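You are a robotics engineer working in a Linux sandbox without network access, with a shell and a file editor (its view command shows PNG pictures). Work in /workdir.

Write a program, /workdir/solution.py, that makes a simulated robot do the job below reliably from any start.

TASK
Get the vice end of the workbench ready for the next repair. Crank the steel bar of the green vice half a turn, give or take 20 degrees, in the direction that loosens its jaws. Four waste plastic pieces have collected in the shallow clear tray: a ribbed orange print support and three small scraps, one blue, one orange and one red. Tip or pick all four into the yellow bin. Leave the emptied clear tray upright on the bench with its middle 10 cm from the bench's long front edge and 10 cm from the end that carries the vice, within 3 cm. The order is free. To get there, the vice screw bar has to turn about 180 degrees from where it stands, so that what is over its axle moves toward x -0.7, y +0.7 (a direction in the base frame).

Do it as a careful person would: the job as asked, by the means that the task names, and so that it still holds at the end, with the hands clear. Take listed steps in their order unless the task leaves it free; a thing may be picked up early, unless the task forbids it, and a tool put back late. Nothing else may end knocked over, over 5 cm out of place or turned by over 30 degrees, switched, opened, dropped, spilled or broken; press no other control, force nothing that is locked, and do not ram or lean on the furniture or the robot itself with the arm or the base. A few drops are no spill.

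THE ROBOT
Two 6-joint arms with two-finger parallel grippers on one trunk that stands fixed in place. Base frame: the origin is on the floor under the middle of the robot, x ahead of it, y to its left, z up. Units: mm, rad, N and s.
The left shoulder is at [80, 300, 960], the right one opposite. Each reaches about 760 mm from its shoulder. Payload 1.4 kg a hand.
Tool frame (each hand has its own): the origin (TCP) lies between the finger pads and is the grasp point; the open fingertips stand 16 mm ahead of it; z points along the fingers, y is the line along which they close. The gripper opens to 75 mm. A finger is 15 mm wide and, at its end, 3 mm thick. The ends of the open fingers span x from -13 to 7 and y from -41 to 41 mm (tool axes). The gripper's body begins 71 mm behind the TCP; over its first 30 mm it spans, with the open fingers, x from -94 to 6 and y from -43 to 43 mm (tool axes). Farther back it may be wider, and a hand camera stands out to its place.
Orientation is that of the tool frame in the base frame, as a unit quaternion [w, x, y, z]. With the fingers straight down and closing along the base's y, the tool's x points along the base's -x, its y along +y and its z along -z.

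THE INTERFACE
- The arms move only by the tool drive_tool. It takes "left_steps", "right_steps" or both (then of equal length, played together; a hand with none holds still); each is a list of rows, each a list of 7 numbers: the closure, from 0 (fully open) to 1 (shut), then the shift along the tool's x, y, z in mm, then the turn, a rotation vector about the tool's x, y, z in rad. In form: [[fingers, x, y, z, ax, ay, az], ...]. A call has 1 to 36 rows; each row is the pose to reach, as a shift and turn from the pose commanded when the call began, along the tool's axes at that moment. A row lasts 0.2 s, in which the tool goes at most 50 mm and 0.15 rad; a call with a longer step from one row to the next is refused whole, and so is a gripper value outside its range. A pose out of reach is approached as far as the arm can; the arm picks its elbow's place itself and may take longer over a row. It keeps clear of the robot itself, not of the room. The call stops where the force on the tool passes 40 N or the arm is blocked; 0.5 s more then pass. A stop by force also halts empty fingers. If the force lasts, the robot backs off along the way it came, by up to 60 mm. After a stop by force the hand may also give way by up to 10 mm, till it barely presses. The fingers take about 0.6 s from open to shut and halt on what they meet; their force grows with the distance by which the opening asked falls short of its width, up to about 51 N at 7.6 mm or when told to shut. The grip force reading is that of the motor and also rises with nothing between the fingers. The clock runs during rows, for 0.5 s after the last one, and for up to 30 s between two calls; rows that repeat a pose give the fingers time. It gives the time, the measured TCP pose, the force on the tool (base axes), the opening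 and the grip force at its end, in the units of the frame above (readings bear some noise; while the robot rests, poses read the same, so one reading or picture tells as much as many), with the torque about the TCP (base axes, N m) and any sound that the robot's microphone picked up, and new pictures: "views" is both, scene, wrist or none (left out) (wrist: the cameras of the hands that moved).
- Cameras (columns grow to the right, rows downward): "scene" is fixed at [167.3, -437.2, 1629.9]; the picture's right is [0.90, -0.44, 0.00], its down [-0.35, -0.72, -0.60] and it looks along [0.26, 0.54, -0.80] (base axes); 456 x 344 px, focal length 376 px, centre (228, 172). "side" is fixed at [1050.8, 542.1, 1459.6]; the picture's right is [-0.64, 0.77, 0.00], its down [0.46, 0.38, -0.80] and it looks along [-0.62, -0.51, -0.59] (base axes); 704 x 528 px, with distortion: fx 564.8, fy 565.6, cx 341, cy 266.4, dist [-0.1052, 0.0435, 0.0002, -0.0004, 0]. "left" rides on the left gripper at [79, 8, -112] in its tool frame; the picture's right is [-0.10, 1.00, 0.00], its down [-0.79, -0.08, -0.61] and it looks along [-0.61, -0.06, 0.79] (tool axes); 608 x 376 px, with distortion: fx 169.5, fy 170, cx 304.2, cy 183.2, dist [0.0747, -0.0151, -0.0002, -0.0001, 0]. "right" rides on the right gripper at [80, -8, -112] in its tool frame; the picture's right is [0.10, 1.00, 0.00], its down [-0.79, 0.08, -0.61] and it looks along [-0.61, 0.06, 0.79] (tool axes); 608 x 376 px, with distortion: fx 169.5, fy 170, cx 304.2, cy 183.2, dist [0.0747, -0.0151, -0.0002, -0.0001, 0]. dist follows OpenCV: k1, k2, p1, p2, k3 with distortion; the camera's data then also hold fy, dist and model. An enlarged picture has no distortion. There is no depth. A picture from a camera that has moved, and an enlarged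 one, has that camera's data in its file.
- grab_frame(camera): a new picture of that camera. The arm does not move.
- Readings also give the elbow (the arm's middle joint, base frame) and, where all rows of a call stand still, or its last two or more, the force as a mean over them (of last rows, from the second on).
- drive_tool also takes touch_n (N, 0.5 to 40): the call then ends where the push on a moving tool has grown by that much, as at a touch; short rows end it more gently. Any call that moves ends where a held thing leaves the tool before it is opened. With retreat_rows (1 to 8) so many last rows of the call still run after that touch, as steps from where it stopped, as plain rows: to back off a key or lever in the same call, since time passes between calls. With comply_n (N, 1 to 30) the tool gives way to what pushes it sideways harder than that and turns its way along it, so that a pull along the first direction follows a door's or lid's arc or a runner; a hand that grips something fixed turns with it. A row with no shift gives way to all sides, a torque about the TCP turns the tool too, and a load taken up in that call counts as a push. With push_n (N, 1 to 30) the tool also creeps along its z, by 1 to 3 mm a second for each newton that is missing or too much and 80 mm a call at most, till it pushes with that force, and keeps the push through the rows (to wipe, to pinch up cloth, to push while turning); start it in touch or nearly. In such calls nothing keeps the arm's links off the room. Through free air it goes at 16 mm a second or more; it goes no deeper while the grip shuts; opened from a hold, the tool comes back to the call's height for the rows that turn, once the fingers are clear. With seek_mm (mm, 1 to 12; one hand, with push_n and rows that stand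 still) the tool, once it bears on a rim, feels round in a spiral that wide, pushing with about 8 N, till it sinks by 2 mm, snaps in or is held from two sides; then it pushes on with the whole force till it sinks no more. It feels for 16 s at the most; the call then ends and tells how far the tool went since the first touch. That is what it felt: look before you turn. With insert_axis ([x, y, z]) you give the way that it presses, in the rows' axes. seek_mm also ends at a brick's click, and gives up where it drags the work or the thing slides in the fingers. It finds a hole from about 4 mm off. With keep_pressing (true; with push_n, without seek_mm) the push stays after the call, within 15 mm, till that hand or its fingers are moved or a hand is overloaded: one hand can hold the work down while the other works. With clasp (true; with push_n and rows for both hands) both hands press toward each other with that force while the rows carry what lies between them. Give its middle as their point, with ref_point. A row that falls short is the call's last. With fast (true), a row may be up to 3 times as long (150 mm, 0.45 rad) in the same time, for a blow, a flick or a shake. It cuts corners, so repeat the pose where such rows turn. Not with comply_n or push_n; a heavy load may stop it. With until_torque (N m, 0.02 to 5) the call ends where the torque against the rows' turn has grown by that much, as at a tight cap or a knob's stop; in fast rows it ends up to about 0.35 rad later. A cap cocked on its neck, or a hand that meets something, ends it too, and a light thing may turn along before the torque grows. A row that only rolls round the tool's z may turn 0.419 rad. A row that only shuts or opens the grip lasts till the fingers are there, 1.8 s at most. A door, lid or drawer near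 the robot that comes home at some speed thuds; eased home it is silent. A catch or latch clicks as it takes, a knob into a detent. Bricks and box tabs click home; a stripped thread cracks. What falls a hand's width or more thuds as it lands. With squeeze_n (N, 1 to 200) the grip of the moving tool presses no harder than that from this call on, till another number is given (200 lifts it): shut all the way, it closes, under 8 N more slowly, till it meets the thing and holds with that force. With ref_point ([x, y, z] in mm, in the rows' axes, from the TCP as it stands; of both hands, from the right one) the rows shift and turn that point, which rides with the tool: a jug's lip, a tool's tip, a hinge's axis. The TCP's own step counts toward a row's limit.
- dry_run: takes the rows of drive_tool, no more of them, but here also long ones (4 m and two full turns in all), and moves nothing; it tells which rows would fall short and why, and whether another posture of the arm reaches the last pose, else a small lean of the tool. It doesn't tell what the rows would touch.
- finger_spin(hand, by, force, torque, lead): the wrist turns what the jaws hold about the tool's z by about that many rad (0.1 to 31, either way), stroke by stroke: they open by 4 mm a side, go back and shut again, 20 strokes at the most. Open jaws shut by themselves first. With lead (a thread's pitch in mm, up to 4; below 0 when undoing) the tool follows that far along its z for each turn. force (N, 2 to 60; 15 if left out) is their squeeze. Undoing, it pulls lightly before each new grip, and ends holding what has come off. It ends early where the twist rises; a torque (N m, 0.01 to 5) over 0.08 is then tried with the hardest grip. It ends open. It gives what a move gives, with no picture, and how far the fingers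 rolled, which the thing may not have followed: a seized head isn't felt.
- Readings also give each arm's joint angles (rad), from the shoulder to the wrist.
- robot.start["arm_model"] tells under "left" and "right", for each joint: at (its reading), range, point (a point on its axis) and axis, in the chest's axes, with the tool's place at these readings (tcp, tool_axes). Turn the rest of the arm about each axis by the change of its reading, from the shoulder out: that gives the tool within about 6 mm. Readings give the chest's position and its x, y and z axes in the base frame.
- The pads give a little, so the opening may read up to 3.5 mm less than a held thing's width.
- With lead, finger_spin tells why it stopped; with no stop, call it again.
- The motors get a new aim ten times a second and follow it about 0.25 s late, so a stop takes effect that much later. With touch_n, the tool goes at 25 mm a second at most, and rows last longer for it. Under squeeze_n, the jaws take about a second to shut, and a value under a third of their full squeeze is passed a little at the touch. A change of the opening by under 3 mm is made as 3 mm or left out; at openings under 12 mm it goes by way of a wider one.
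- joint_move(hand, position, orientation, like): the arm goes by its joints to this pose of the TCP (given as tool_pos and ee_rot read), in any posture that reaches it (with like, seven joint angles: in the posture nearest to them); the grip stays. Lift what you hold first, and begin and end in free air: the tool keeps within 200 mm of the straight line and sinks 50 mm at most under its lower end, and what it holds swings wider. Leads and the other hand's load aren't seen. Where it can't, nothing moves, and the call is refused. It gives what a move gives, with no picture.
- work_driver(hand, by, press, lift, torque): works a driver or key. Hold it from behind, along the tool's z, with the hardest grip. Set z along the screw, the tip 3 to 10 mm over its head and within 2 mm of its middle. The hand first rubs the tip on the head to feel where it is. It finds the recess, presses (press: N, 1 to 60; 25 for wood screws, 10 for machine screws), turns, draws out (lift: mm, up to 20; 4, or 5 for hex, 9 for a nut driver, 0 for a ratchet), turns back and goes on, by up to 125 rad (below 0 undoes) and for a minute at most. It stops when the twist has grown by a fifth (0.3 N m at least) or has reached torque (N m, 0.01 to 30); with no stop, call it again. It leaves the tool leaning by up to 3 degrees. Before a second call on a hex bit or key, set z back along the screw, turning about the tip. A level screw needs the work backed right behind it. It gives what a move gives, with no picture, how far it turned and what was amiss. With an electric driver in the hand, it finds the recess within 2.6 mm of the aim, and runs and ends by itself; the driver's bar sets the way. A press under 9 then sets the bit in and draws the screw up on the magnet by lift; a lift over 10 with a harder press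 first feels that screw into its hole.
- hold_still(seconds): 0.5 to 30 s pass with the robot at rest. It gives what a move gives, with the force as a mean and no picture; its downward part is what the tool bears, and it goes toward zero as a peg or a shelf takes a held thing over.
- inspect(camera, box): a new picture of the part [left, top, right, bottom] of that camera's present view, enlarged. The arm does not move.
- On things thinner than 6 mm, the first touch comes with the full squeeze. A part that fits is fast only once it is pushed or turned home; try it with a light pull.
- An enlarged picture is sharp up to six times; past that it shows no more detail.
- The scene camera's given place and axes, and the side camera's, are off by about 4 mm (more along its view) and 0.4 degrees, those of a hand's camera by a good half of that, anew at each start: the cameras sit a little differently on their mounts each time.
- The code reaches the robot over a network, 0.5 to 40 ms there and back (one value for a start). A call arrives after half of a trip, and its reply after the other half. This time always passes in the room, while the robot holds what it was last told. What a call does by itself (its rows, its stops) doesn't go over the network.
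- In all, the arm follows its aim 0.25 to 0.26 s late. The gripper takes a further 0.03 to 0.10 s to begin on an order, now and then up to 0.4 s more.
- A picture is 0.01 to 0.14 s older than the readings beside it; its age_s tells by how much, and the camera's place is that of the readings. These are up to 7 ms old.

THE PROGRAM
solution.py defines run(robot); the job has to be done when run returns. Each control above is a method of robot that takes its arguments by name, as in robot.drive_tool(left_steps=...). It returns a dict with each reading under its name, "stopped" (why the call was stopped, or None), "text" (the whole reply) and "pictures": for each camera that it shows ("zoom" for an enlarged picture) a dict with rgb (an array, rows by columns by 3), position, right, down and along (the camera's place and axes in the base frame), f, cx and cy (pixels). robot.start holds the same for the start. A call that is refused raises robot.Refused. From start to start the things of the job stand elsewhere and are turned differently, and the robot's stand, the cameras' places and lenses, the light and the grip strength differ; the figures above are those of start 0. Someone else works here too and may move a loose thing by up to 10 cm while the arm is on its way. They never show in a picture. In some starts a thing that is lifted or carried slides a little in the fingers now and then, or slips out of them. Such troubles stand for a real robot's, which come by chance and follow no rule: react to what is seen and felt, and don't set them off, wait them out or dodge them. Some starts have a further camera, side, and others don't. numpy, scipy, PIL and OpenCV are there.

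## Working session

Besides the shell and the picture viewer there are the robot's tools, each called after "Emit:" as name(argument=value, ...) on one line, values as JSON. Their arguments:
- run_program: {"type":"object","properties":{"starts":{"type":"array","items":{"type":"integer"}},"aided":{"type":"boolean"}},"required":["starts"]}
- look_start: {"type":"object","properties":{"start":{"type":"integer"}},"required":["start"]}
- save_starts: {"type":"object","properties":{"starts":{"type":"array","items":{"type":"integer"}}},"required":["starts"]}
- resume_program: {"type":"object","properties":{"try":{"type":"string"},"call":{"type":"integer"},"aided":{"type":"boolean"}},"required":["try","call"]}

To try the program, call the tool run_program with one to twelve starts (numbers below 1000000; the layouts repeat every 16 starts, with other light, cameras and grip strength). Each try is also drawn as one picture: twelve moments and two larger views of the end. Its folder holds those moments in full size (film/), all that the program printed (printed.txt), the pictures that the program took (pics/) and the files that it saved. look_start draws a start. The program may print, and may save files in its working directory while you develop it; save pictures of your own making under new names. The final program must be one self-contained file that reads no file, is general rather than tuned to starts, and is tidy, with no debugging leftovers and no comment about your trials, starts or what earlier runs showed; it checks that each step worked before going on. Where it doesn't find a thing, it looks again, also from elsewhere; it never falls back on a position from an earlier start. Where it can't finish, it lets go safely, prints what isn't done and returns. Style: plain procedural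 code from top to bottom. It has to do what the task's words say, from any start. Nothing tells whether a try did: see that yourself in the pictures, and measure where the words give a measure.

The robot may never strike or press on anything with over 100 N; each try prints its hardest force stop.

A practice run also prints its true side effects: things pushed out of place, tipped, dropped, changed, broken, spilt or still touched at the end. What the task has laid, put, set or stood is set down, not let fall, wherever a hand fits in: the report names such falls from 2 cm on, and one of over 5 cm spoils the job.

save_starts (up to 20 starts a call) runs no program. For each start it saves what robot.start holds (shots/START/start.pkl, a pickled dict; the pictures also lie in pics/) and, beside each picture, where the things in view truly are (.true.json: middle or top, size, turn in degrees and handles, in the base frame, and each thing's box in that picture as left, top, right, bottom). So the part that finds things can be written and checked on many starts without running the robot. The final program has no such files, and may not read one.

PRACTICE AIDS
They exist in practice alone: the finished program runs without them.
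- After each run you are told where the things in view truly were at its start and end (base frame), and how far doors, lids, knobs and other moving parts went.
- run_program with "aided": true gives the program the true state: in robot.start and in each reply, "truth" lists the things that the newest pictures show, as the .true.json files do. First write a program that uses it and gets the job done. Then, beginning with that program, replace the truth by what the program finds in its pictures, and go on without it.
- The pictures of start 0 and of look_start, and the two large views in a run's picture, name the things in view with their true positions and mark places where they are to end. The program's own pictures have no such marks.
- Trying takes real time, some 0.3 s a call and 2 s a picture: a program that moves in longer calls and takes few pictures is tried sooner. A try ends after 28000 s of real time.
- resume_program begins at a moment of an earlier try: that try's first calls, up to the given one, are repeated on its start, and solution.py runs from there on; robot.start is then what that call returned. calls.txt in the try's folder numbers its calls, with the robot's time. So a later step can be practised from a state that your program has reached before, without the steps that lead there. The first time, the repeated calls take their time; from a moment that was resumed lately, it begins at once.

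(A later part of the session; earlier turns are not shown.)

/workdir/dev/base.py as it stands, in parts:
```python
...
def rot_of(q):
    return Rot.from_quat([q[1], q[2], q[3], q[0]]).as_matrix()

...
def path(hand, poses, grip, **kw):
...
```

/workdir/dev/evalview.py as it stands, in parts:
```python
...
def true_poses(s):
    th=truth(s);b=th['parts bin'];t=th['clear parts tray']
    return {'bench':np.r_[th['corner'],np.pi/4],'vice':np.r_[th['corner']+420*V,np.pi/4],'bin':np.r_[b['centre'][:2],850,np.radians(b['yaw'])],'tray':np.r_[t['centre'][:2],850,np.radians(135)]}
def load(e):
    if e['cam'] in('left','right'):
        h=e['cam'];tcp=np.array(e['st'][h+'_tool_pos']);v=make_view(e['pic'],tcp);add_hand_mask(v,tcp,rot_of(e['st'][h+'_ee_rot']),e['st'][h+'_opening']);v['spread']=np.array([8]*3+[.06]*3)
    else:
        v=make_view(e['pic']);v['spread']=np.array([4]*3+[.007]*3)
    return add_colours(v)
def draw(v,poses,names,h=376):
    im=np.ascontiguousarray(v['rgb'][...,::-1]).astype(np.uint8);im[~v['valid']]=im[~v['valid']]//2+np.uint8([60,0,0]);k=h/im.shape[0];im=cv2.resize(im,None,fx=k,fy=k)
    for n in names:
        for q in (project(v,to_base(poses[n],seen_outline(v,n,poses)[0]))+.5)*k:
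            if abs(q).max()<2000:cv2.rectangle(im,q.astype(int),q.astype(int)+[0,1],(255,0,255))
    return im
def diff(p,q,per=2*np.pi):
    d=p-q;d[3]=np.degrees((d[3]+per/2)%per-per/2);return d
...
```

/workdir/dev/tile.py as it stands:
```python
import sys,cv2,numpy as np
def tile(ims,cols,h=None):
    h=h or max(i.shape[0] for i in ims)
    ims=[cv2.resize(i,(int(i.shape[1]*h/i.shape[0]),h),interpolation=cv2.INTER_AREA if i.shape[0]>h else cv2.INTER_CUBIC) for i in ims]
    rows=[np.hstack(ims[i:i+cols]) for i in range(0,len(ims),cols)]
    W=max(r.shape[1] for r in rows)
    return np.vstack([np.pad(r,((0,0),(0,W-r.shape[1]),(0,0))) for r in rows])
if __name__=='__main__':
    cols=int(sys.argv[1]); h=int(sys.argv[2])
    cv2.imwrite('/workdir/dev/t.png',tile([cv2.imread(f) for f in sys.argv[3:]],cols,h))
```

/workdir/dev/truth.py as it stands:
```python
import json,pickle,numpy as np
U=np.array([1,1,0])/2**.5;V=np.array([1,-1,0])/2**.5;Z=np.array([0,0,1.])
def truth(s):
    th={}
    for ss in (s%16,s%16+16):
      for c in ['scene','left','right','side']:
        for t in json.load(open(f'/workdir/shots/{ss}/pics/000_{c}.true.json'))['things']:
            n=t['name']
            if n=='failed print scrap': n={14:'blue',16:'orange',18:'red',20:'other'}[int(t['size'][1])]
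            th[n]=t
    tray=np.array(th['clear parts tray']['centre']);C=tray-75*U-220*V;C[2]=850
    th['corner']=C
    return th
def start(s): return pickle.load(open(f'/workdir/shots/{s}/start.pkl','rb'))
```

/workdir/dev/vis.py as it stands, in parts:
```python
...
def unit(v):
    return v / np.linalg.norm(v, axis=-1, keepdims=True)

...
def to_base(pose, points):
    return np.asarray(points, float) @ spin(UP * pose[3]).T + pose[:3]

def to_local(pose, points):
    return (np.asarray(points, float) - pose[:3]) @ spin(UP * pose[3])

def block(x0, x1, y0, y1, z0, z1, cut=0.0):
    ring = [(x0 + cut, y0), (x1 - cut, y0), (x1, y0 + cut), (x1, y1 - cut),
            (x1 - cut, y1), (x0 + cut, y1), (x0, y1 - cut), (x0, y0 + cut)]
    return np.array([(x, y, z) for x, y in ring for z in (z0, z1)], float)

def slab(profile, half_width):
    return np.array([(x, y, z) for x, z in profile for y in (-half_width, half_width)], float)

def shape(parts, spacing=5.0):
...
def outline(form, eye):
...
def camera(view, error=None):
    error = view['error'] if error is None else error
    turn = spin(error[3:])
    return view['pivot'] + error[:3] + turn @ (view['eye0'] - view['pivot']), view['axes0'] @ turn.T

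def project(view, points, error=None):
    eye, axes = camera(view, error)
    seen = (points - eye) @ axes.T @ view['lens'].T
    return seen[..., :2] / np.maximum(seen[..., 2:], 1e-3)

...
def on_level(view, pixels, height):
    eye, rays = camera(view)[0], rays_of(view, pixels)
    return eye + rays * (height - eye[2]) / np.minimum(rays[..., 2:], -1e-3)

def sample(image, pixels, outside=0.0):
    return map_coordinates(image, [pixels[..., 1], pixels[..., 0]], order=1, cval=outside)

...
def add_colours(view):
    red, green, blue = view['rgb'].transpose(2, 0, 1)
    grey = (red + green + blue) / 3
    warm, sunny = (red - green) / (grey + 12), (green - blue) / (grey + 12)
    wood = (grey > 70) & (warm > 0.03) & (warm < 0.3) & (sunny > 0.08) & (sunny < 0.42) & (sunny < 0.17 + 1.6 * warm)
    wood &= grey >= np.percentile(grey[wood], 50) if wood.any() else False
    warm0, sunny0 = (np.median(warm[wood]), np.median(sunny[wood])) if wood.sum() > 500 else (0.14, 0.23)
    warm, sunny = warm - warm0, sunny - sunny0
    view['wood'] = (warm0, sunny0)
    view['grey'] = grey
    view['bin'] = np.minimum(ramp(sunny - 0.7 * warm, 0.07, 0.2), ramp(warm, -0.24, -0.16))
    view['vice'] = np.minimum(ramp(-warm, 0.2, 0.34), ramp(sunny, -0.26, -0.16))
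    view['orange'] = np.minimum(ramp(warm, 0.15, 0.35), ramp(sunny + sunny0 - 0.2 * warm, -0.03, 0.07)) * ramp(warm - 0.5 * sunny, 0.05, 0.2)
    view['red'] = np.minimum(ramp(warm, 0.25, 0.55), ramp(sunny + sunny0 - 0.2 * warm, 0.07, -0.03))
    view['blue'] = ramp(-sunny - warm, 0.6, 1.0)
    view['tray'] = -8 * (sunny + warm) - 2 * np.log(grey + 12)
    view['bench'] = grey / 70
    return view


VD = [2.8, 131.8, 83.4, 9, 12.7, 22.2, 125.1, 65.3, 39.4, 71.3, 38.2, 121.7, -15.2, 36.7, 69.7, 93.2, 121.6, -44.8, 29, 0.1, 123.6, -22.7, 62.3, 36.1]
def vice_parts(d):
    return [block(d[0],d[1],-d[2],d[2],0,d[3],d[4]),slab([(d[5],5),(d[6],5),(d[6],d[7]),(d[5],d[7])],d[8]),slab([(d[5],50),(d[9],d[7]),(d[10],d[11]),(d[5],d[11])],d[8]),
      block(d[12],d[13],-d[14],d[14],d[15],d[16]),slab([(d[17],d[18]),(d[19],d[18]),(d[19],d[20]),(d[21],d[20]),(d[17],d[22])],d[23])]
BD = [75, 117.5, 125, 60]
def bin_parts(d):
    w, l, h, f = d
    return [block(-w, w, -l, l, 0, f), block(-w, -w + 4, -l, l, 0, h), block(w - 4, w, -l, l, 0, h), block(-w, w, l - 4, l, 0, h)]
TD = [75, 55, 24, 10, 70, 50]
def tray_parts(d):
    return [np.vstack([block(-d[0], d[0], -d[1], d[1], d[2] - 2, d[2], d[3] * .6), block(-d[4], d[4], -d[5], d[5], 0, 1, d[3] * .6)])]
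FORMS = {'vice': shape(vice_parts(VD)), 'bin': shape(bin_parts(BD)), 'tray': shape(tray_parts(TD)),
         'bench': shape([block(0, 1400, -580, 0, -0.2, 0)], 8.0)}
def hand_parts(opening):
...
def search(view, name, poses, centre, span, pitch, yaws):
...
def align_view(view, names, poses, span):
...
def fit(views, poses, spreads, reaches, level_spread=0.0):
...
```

View /workdir/dev/t.png

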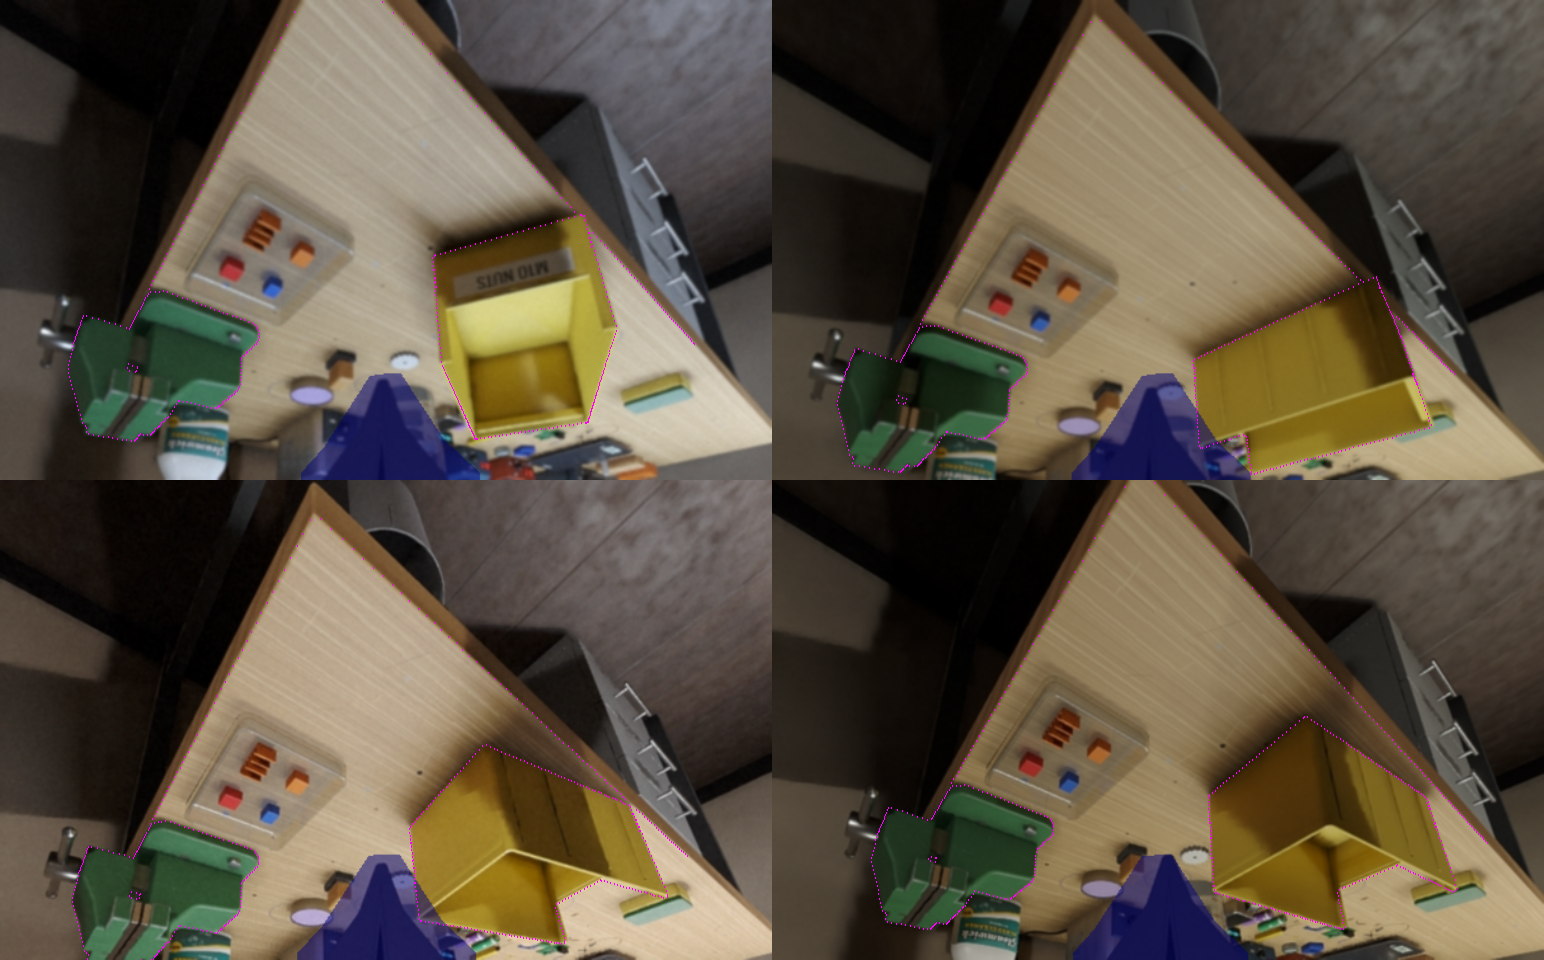

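```bash
cd /workdir; python - <<'E'
import re
s=open('dev/vis.py').read()
a=s.index('VD = [');b=s.index('TD = [')
s=s[:a]+'''VICE = [block(1, 129, -84.5, 84.5, 0, 13, 13), slab([(20, 5), (122, 5), (122, 68.5), (20, 68.5)], 39),
        slab([(20, 50), (65.5, 68.5), (44, 124), (20, 124)], 39), block(-17.5, 34, -71, 71, 97, 124),
        slab([(-48.5, 30), (-1.5, 30), (-1.5, 125.5), (-24.5, 125.5), (-48.5, 64)], 35.7)]
BIN = [block(-71, 71, -114, 114, 0, 4), block(-71, 71, -114, -110, 0, 70), block(-72, 72, 110, 114, 0, 125),
       block(-72, -68, -115, 114, 0, 125), block(68, 72, -115, 114, 0, 125)]
'''+s[b:]
s=s.replace("shape(vice_parts(VD))","shape(VICE)").replace("shape(bin_parts(BD))","shape(BIN)")
open('dev/vis.py','w').write(s)
E
python dev/evalview.py | cut -c1-120 | head -32
cat > dev/handshow.py <<'E'
import sys;sys.path.insert(0,'dev')
from evalview import *
ims=[]
parts=hand_parts(75)+[block(62,106,-22,30,-148,-96),block(0,70,-22,22,-150,-112)]
F=shape(parts,3)
for s in range(32):
  st=start(s)
  for c in('side','scene'):
    v=load({'cam':c,'pic':st['pictures'][c]})
    for h in('left','right'):
        p=np.array(st[h+'_tool_pos']);R=rot_of(st[h+'_ee_rot']);eye=camera(v)[0]
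        uv=project(v,p+F['points']@R.T);H,W=v['grey'].shape
        d=unit(R.T@(eye-p))
        if (uv>0).all() and (uv<[W,H]).all() and np.ptp(uv[:,1])>90:
            a=np.clip(uv.min(0)-25,0,None).astype(int);b=(uv.max(0)+25).astype(int)
            im=(255*(v['rgb'][a[1]:b[1],a[0]:b[0],::-1]/255)**.6).astype(np.uint8);k=380/im.shape[0];im=cv2.resize(im,None,fx=k,fy=k,interpolation=cv2.INTER_CUBIC)
            for q in (project(v,p+outline(F,R.T@(eye-p))[0]@R.T)-a+.5)*k:cv2.circle(im,q.astype(int),1,(255,0,255))
            ims.append((abs(d[2]),im))
ims.sort(key=lambda x:x[0]);print(len(ims))
cv2.imwrite('dev/t.png',tile([i for _,i in ims[:8]],4,380))
E
python dev/handshow.py
```

```text
0 0.94 0.66 [-5.3 -1.2 -6.6 -0.4] [-6.8 -4.5 -6.6  0.1] [(256, 306), (95, 152)] 0.9s
1 0.85 0.85 [3.2 2.3 6.7 0.1] [ 0.7  1.6  6.7 -0.1] [(278, 307), (118, 149)] 0.9s
2 0.77 0.86 [ 1.5  0.3 -7.  -0.4] [ 7.3 -3.5 -7.   0.5] [(129, 167), (177, 187)] 0.6s
3 0.97 0.91 [-6.2  3.8 -0.5 -0.5] [-7.8  5.9 -0.5 -0.2] [(163, 196), (178, 193)] 0.6s
4 0.8 0.79 [-3.3  3.3 -6.   0. ] [-2.1  1.5 -6.   0.3] [(304, 328), (125, 152)] 0.9s
5 0.74 0.88 [5.1 4.4 1.4 0.7] [ 6.1  8.3  1.4 -0.2] [(267, 287), (186, 201)] 0.5s
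6 0.69 0.84 [-1.5 -3.5 -6.1  0.3] [ 2.7 -5.  -6.1  0.2] [(213, 317), (162, 186)] 0.6s
7 0.96 0.63 [ 1.6 -5.6 -2.6 -0.3] [  9.9  23.5  -2.6 -79.9] [(291, 317), (42, 114)] 0.6s
8 0.81 0.96 [ 4.7  0.3 -0.8  1.1] [ 3.5 -0.4 -0.8 -0.4] [(135, 182), (173, 187)] 0.6s
9 0.64 0.84 [ 6.5  3.2  3.3 -0. ] [ 8.2  2.8  3.3 -0.3] [(247, 308), (159, 182)] 0.6s
10 0.95 0.82 [ 3.3 -4.3 -9.6 -0.2] [ 2.7 -7.5 -9.6 -0.2] [(289, 324), (171, 195)] 0.9s
11 0.64 0.89 [ 0.8 -3.1 -3.   0.3] [ 2.2 -5.4 -3.  -0. ] [(218, 291), (154, 182)] 0.6s
12 0.77 0.64 [ 1.   2.3  2.2 -1.1] [ 1.9  0.   2.2 -0.5] [(228, 305), (134, 203)] 0.5s
13 0.81 0.96 [-6.7 -1.3  2.9  0. ] [-7.1 -3.1  2.9 -0.3] [(130, 154), (182, 185)] 0.6s
14 0.61 0.83 [-1.3  7.9  2.7  0.4] [0.5 8.7 2.7 0.2] [(183, 258), (159, 185)] 0.6s
15 1.0 0.9 [-4.9 -4.8  0.9  1.1] [ 1.  -4.   0.9  0.5] [(288, 307), (183, 200)] 0.6s
16 0.97 0.39 [ 1.5 -4.3  0.5  0.3] [ 2.1 -5.9  0.5  0.2] [(304, 306), (60, 148)] 0.9s
17 0.81 0.9 [   1.    -2.4   -5.  -179.8] [ 3.6 -0.2 -5.  -0.1] [(252, 289), (184, 197)] 0.6s
18 0.85 0.35 [-3.7  8.2 -4.8 -1.2] [-1.9  5.  -4.8  0.7] [(272, 307), (48, 153)] 0.9s
19 0.97 0.8 [ 0.1  6.6 -2.9 -1.1] [-0.1  4.9 -2.9  0.4] [(275, 322), (120, 159)] 0.9s
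20 0.81 0.95 [ 2.6 -3.5 -7.1 -0.2] [  2.1 -10.9  -7.1   0.3] [(225, 294), (147, 169)] 0.6s
21 0.84 0.87 [ 4.  -5.9  1.   0. ] [ 0.6 -4.9  1.  -0.9] [(273, 302), (186, 198)] 0.5s
22 0.8 0.85 [-3.7 -4.8  2.1  0.1] [ 0.1 -4.5  2.1  0.5] [(257, 307), (118, 146)] 0.8s
23 0.82 0.94 [ 1.2  2.9  8.7 -0.2] [ 2.5  3.3  8.7 -0.1] [(305, 327), (188, 200)] 0.6s
24 0.82 0.78 [ 6.2 -3.8 -0.7  1.1] [ 7.9 -3.2 -0.7  0.5] [(281, 305), (123, 156)] 0.9s
25 0.89 0.92 [ -7.9 -12.6  -0.8   0.1] [ -6.5 -13.5  -0.8   0.3] [(214, 220), (173, 184)] 0.6s
26 0.9 0.82 [  3.    2.2 -10.6  -0.2] [  0.5   0.5 -10.6  -0.3] [(254, 324), (175, 195)] 0.9s
27 0.83 0.79 [-1.5 -1.9 -6.4 -0.1] [-2.6 -2.8 -6.4 -0.2] [(274, 307), (124, 154)] 0.9s
28 0.8 0.64 [-3.3  2.1 -8.3  0.1] [-0.8  2.8 -8.3  0.3] [(256, 308), (111, 153)] 0.9s
29 1.0 0.89 [-5.   6.7  7.5 -0. ] [-1.6  5.3  7.5 -0. ] [(268, 308), (176, 189)] 0.5s
30 0.83 0.89 [-1.3 -4.8 -1.1  1.4] [ 0.2 -4.  -1.1  0.4] [(185, 246), (166, 179)] 0.6s
31 1.0 0.95 [-0.7 -6.3 -3.6  1.1] [ 3.5 -8.5 -3.6  0.3] [(200, 208), (178, 192)] 0.6s
80
```

View /workdir/dev/t.png

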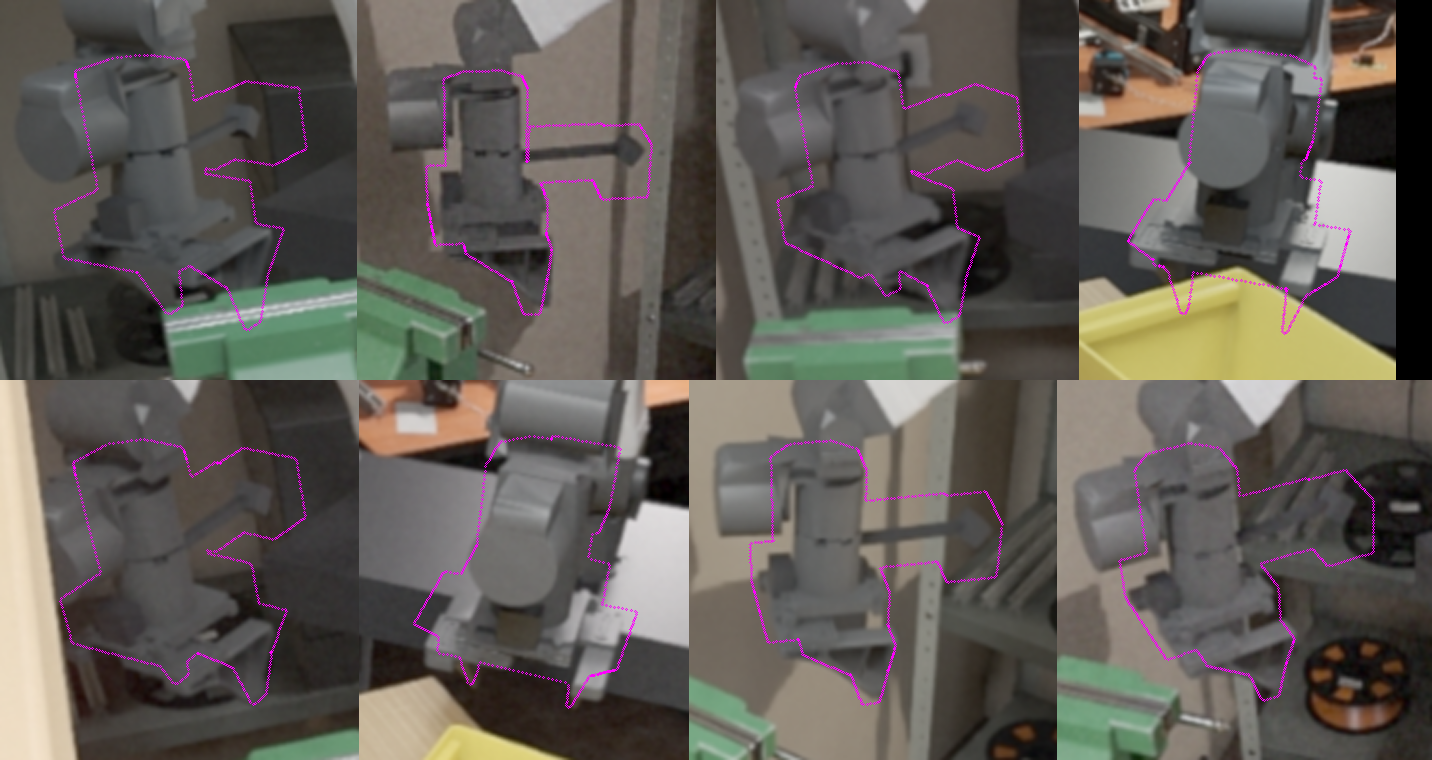

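```bash
cd /workdir; cat > dev/t_tray.py <<'E'
import sys;sys.path.insert(0,'dev')
from evalview import *
ims=[];np.set_printoptions(precision=1,suppress=True,linewidth=200)
for run in sorted(glob.glob('runs/006_*')):
    s=int(run.split('start')[1]);L,T=pickle.load(open(run+'/log.pkl','rb'));tp=true_poses(s);out=[]
    err=np.zeros(6)
    for i in(2,4):
        v=load(L[i]);v['error']=err;align_view(v,['bench','bin','vice'],tp,.1)
        P,q=fit([v],tp,{n:(0,0) for n in['bench','bin','vice']},(14,8,4,3));err=v['error']
        sc,P['tray']=search(v,'tray',{},tp['tray'][:3]+[13,-21,0],130,5,np.radians(range(0,180,6)))
        P,q=fit([v],P,{'bench':(0,0),'bin':(0,0),'vice':(0,0),'tray':(10,.1)},(7,4,3))
        out+= [round(sc,2),diff(P['tray'],tp['tray'],np.pi)[[0,1,3]],v['error']*[1,1,1,57,57,57],[int(a) for a in q[0,'tray']]]
        if len(ims)<12:
            m=v['tray'];c=project(v,tp['tray'][:3]);r=int(np.ptp(project(v,to_base(tp['tray'],block(-90,90,-70,70,0,24))),axis=0).max()/2)
            a=np.clip(c-r,0,None).astype(int);g=np.clip((m-np.median(m[a[1]:a[1]+2*r,a[0]:a[0]+2*r]))*100+100,0,255).astype(np.uint8)
            d=draw(v,P,['tray','bench'],v['grey'].shape[0])
            ims+=[np.hstack([d[a[1]:a[1]+2*r,a[0]:a[0]+2*r],cv2.cvtColor(g,cv2.COLOR_GRAY2BGR)[a[1]:a[1]+2*r,a[0]:a[0]+2*r]])]
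    print(s,*out)
cv2.imwrite('dev/t.png',tile(ims,3,260))
E
python dev/t_tray.py
```

```text
33 0.7 [-30.7 -21.  -85.8] [ 0.2 -4.4  4.8 -0.2 -4.3  1.1] [83, 114] 0.78 [ 128.9 -134.4    1.2] [-3.1 -6.3  3.9  0.8 -4.1  1.3] [21, 34]
34 0.78 [ 126.6 -134.1   18.3] [-3.8  1.6 -3.   0.8 -0.9  1.5] [14, 43] 0.7 [  97.5 -134.1   89.4] [-4.2  0.5 -3.3  1.4 -0.3  1.6] [13, 36]
35 0.72 [ 131.1 -133.8   22.6] [-2.2  4.4 -2.5  1.2  1.   0.7] [16, 37] 0.69 [ 107.3 -138.4  -81.9] [-1.2  4.1 -1.2  1.3  1.7  0.6] [9, 32]
36 0.71 [ 128.1 -135.9   17.9] [ -3.1 -12.7   5.   -1.7  -2.4   0. ] [12, 42] 0.75 [ 123.7 -138.6    7.9] [ -2.  -12.    5.9  -0.6  -2.1   0.1] [12, 35]
39 0.77 [ 138.  -136.8   27.2] [-8.5 -0.4  4.  -0.2 -1.5  1.8] [21, 43] 0.72 [ 108.8 -139.3  -82.7] [-12.4   4.    1.1   0.1  -1.8   2.1] [8, 31]
40 0.73 [ 36.5 -72.    0.9] [-4.  -4.8  2.2 -0.8 -2.9  2.4] [60, 114] 0.73 [ 109.  -140.6  -81.5] [-5.9 -5.5  1.1 -0.  -2.2  2.3] [9, 30]
41 0.75 [ 127.3 -133.7   17.9] [-1.7 -3.5  2.4 -1.6 -0.9  0.6] [16, 42] 0.74 [ 124.6 -140.     7. ] [ 4.2 -1.3  3.1 -2.1  0.6  0.3] [16, 34]
42 0.68 [-31.2 -21.1 -88.4] [ -0.6 -10.    2.7  -2.3  -2.8   1.4] [70, 114] 0.71 [ 129.6 -141.1    9.2] [ -3.2 -12.1   4.5  -1.   -2.3   1.5] [8, 21]
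44 0.76 [ 136.9 -135.1   28.3] [-3.4 -0.2 -7.5 -1.1  1.2  1.7] [17, 41] 0.66 [  94.6 -143.8   88.7] [-4.1  0.6 -8.4 -1.   1.9  1.7] [6, 37]
46 0.71 [ 131.4 -134.1   22.5] [ 1.3  2.7 -4.5  0.8  3.   0.3] [13, 37] 0.6 [ 2.8 -2.5  0.1] [ 7.1  3.2 -3.7  0.2  4.6 -0.1] [76, 114]
```

View /workdir/dev/t.png

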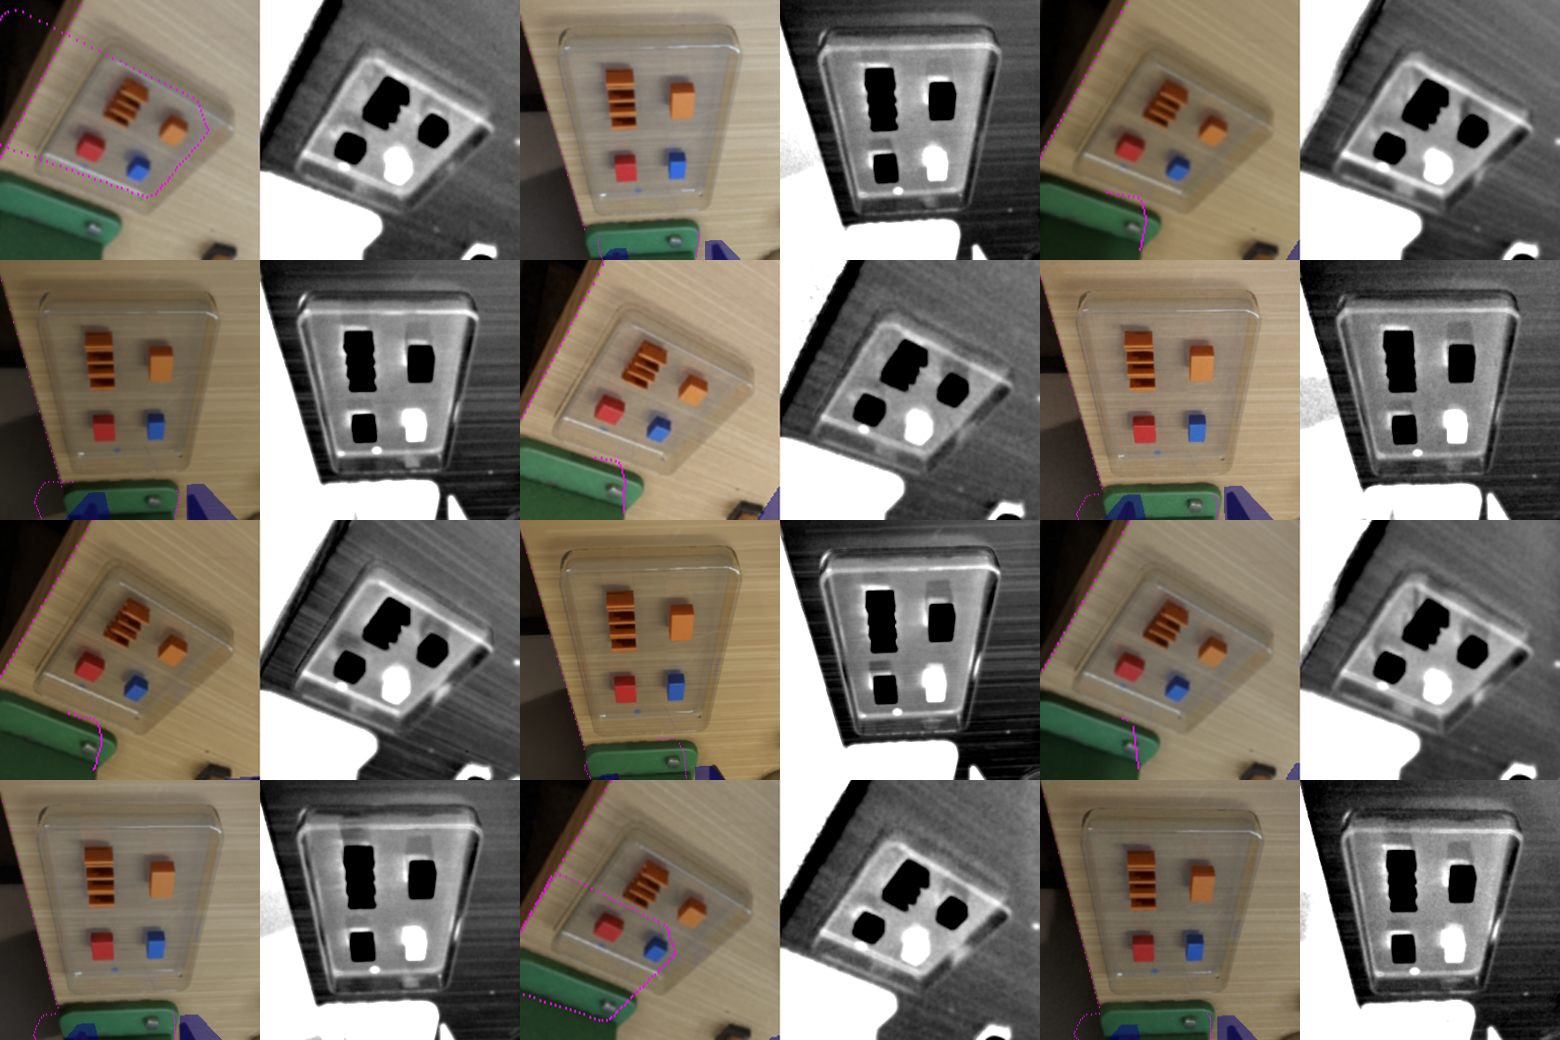

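```bash
cd /workdir; cat > dev/t_tray2.py <<'E'
import sys;sys.path.insert(0,'dev')
from evalview import *
ims=[]
for run in sorted(glob.glob('runs/006_*'))[:4]:
    s=int(run.split('start')[1]);L,T=pickle.load(open(run+'/log.pkl','rb'));tp=true_poses(s)
    for i in(4,):
        v=load(L[i]);align_view(v,['bench','bin','vice'],tp,.1)
        P,q=fit([v],tp,{n:(0,0) for n in['bench','bin','vice']},(14,8,4,3))
        g=np.array([[[x,y,3] for y in np.arange(-80,80,.4)] for x in np.arange(-100,100,.4)]);uv=project(v,to_base(tp['tray'],g))
        rgb=np.stack([sample(v['rgb'][...,c],uv) for c in range(3)],-1)
        R,G,B=rgb.transpose(2,0,1);grey=rgb.mean(2)
        out=[np.clip(rgb[...,::-1]*150/np.median(grey),0,255).astype(np.uint8)]
        for m in(-8*(R-B)/(grey+12),-4*np.log(grey+12)):
            out.append(cv2.cvtColor(np.clip((m-np.median(m))*100+128,0,255).astype(np.uint8),cv2.COLOR_GRAY2BGR))
        for o in out:
            o=np.ascontiguousarray(o)
            for x in(-75,75):cv2.line(o,(0,int((x+100)/.4)),(75,int((x+100)/.4)),(255,0,255));cv2.line(o,(325,int((x+100)/.4)),(400,int((x+100)/.4)),(255,0,255))
            for y in(-55,55):cv2.line(o,(int((y+80)/.4),0),(int((y+80)/.4),75),(255,0,255));cv2.line(o,(int((y+80)/.4),425),(int((y+80)/.4),500),(255,0,255))
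            ims.append(o)
cv2.imwrite('dev/t.png',tile(ims,6,350))
E
python dev/t_tray2.py
```

```text
(no output)
```

View /workdir/dev/t.png

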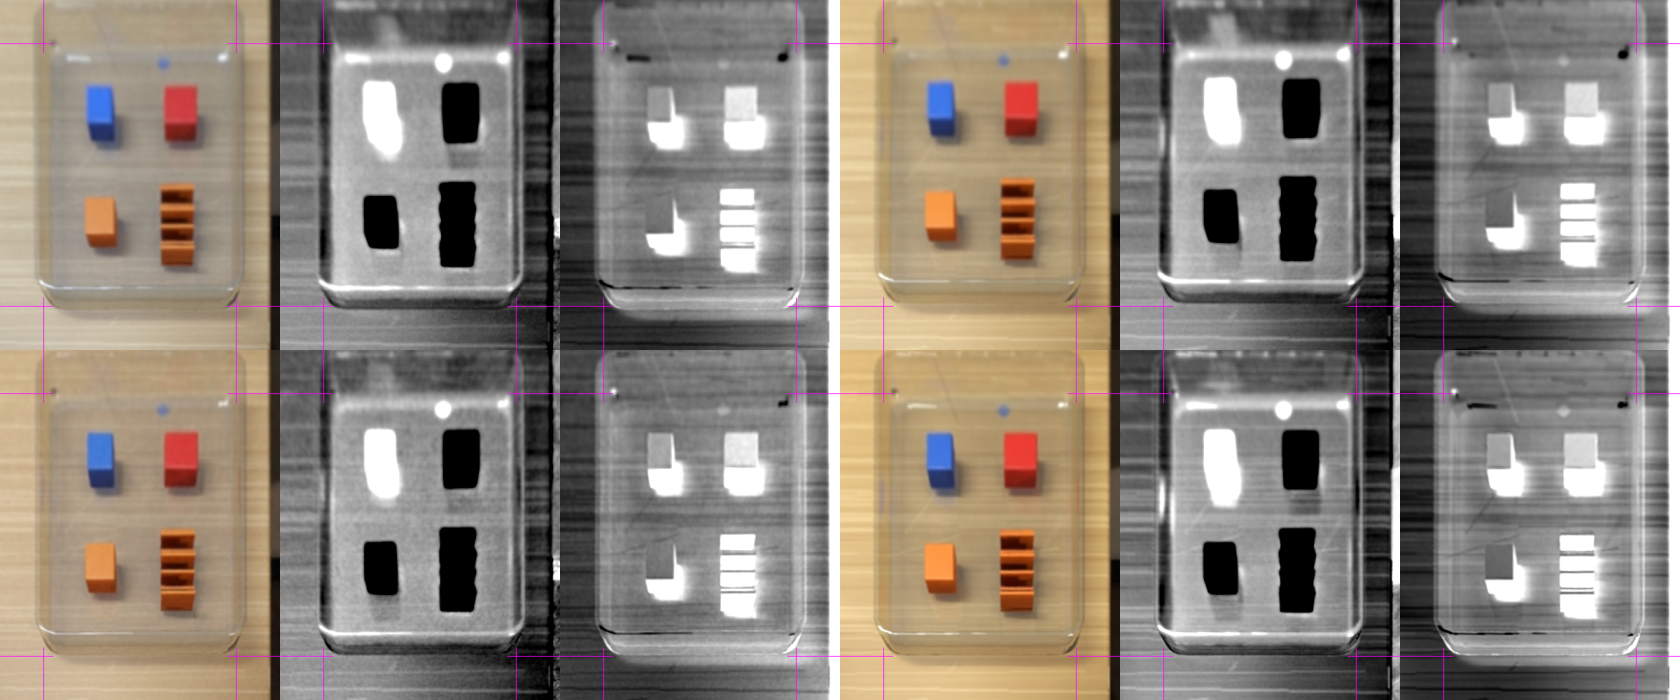

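```bash
cd /workdir; python - <<'E'
s=open('dev/vis.py').read()
s=s.replace("view['tray'] = -8 * (sunny + warm) - 2 * np.log(grey + 12)","view['tray'] = np.where((abs(sunny + warm) < 0.22) & (grey > 35), -11 * (sunny + warm), np.nan)")
s=s.replace("'tray': shape(tray_parts(TD))","'tray': shape([block(-73, 73, -52, 52, 0, 3, 4)])")
open('dev/vis.py','w').write(s)
E
python dev/t_tray.py
```

```text
33 0.9 [13.1 -8.8  0.2] [ 0.  -4.6  4.8 -0.2 -4.4  1.1] [77, 100] 0.93 [ 1.9 -3.2  0.4] [-4.1 -5.9  3.5  0.7 -4.4  1.3] [89, 100]
34 0.93 [13.3 -9.5  0.2] [-3.9  1.7 -3.   0.8 -0.9  1.5] [79, 100] 0.92 [ 0.7 -2.3  0.2] [-8.2  5.6 -3.1  0.8 -0.8  1.6] [92, 96]
35 0.84 [ 13.9 -10.1   0.1] [-2.6  4.3 -2.5  1.2  1.   0.7] [78, 100] 0.96 [ 2.8 -4.3  0.2] [-3.3  4.6 -1.9  1.2  1.2  0.6] [91, 98]
36 0.87 [ 6.6 -3.5 -1.5] [ -3.3 -12.7   5.   -1.7  -2.4   0. ] [74, 92] 0.9 [ 3.6 -4.9  0.1] [ -3.2 -11.7   5.6  -0.6  -2.4   0.1] [85, 97]
39 0.86 [13.7 -9.3  0.1] [-8.7 -0.5  3.9 -0.2 -1.6  1.8] [78, 100] 0.86 [ 0.4 -2.3  0.5] [-12.8   4.2   1.1   0.   -2.    2. ] [92, 100]
40 0.87 [13.9 -9.2  0.3] [-4.3 -4.9  2.1 -0.8 -2.9  2.4] [72, 100] 0.9 [ 4.3 -5.6 -0.4] [-4.7 -4.9  2.  -0.1 -1.8  2.3] [71, 96]
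41 0.87 [13.5 -9.4  0. ] [-2.2 -3.5  2.1 -1.6 -1.   0.6] [73, 98] 0.93 [ 4.5 -5.7 -0.2] [ 2.9 -1.1  3.2 -2.   0.4  0.4] [83, 94]
42 0.89 [ 6.3 -4.  -1.6] [ -0.8 -10.1   2.8  -2.2  -2.8   1.4] [70, 91] 0.87 [ 2.  -2.8  0.1] [ -6.  -10.    3.2  -1.4  -2.9   1.5] [92, 96]
44 0.88 [14.  -9.9  0.4] [-3.5 -0.3 -7.4 -1.1  1.2  1.7] [76, 100] 0.89 [ 1.9 -3.5  0.3] [-6.   3.  -7.4 -1.3  1.7  1.7] [88, 96]
46 0.84 [13.  -9.6  0.4] [ 1.   2.7 -4.7  0.8  2.9  0.3] [72, 100] 0.91 [ 3.6 -5.  -0.4] [ 5.1  3.7 -4.6  0.1  4.1 -0.1] [81, 91]/workdir/dev/t_tray.py:15: RuntimeWarning: invalid value encountered in cast
  a=np.clip(c-r,0,None).astype(int);g=np.clip((m-np.median(m[a[1]:a[1]+2*r,a[0]:a[0]+2*r]))*100+100,0,255).astype(np.uint8)
```

```bash
cd /workdir; cat > dev/t_tray2.py <<'E'
import sys;sys.path.insert(0,'dev')
from evalview import *
ims=[]
for run in sorted(glob.glob('runs/006_*'))[1:3]:
    s=int(run.split('start')[1]);L,T=pickle.load(open(run+'/log.pkl','rb'));tp=true_poses(s)
    for i in(2,4,0):
        v=load(L[i]);
        if i:align_view(v,['bench','bin','vice'],tp,.1)
        P,q=fit([v],tp,{n:(0,0) for n in['bench','bin','vice']},(14,8,4,3))
        g=np.array([[[x,y,2] for y in np.arange(-90,90,.4)] for x in np.arange(-110,110,.4)]);uv=project(v,to_base(tp['tray'],g))
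        rgb=np.stack([sample(v['rgb'][...,c],uv) for c in range(3)],-1)
        R,G,B=rgb.transpose(2,0,1);grey=rgb.mean(2)
        out=[np.clip((rgb[...,::-1]*150/np.median(grey)-150)*2.5+150,0,255).astype(np.uint8)]
        for m in(-8*(R-B)/(grey+12),):
            out.append(cv2.cvtColor(np.clip((m-np.median(m))*100+128,0,255).astype(np.uint8),cv2.COLOR_GRAY2BGR))
        for o in out:
            o=np.ascontiguousarray(o)
            for z,col in((0,(255,0,255)),(24,(0,255,0))):
                c=to_local(tp['tray'],on_level(v,project(v,to_base(tp['tray'],[[-75,-55,z],[75,-55,z],[75,55,z],[-75,55,z]])),852))
                for q in c:cv2.drawMarker(o,(int((q[1]+90)/.4),int((q[0]+110)/.4)),col,cv2.MARKER_CROSS,40)
            ims.append(o)
cv2.imwrite('dev/t.png',tile(ims,6,350))
E
python dev/t_tray2.py
```

```text
(no output)
```

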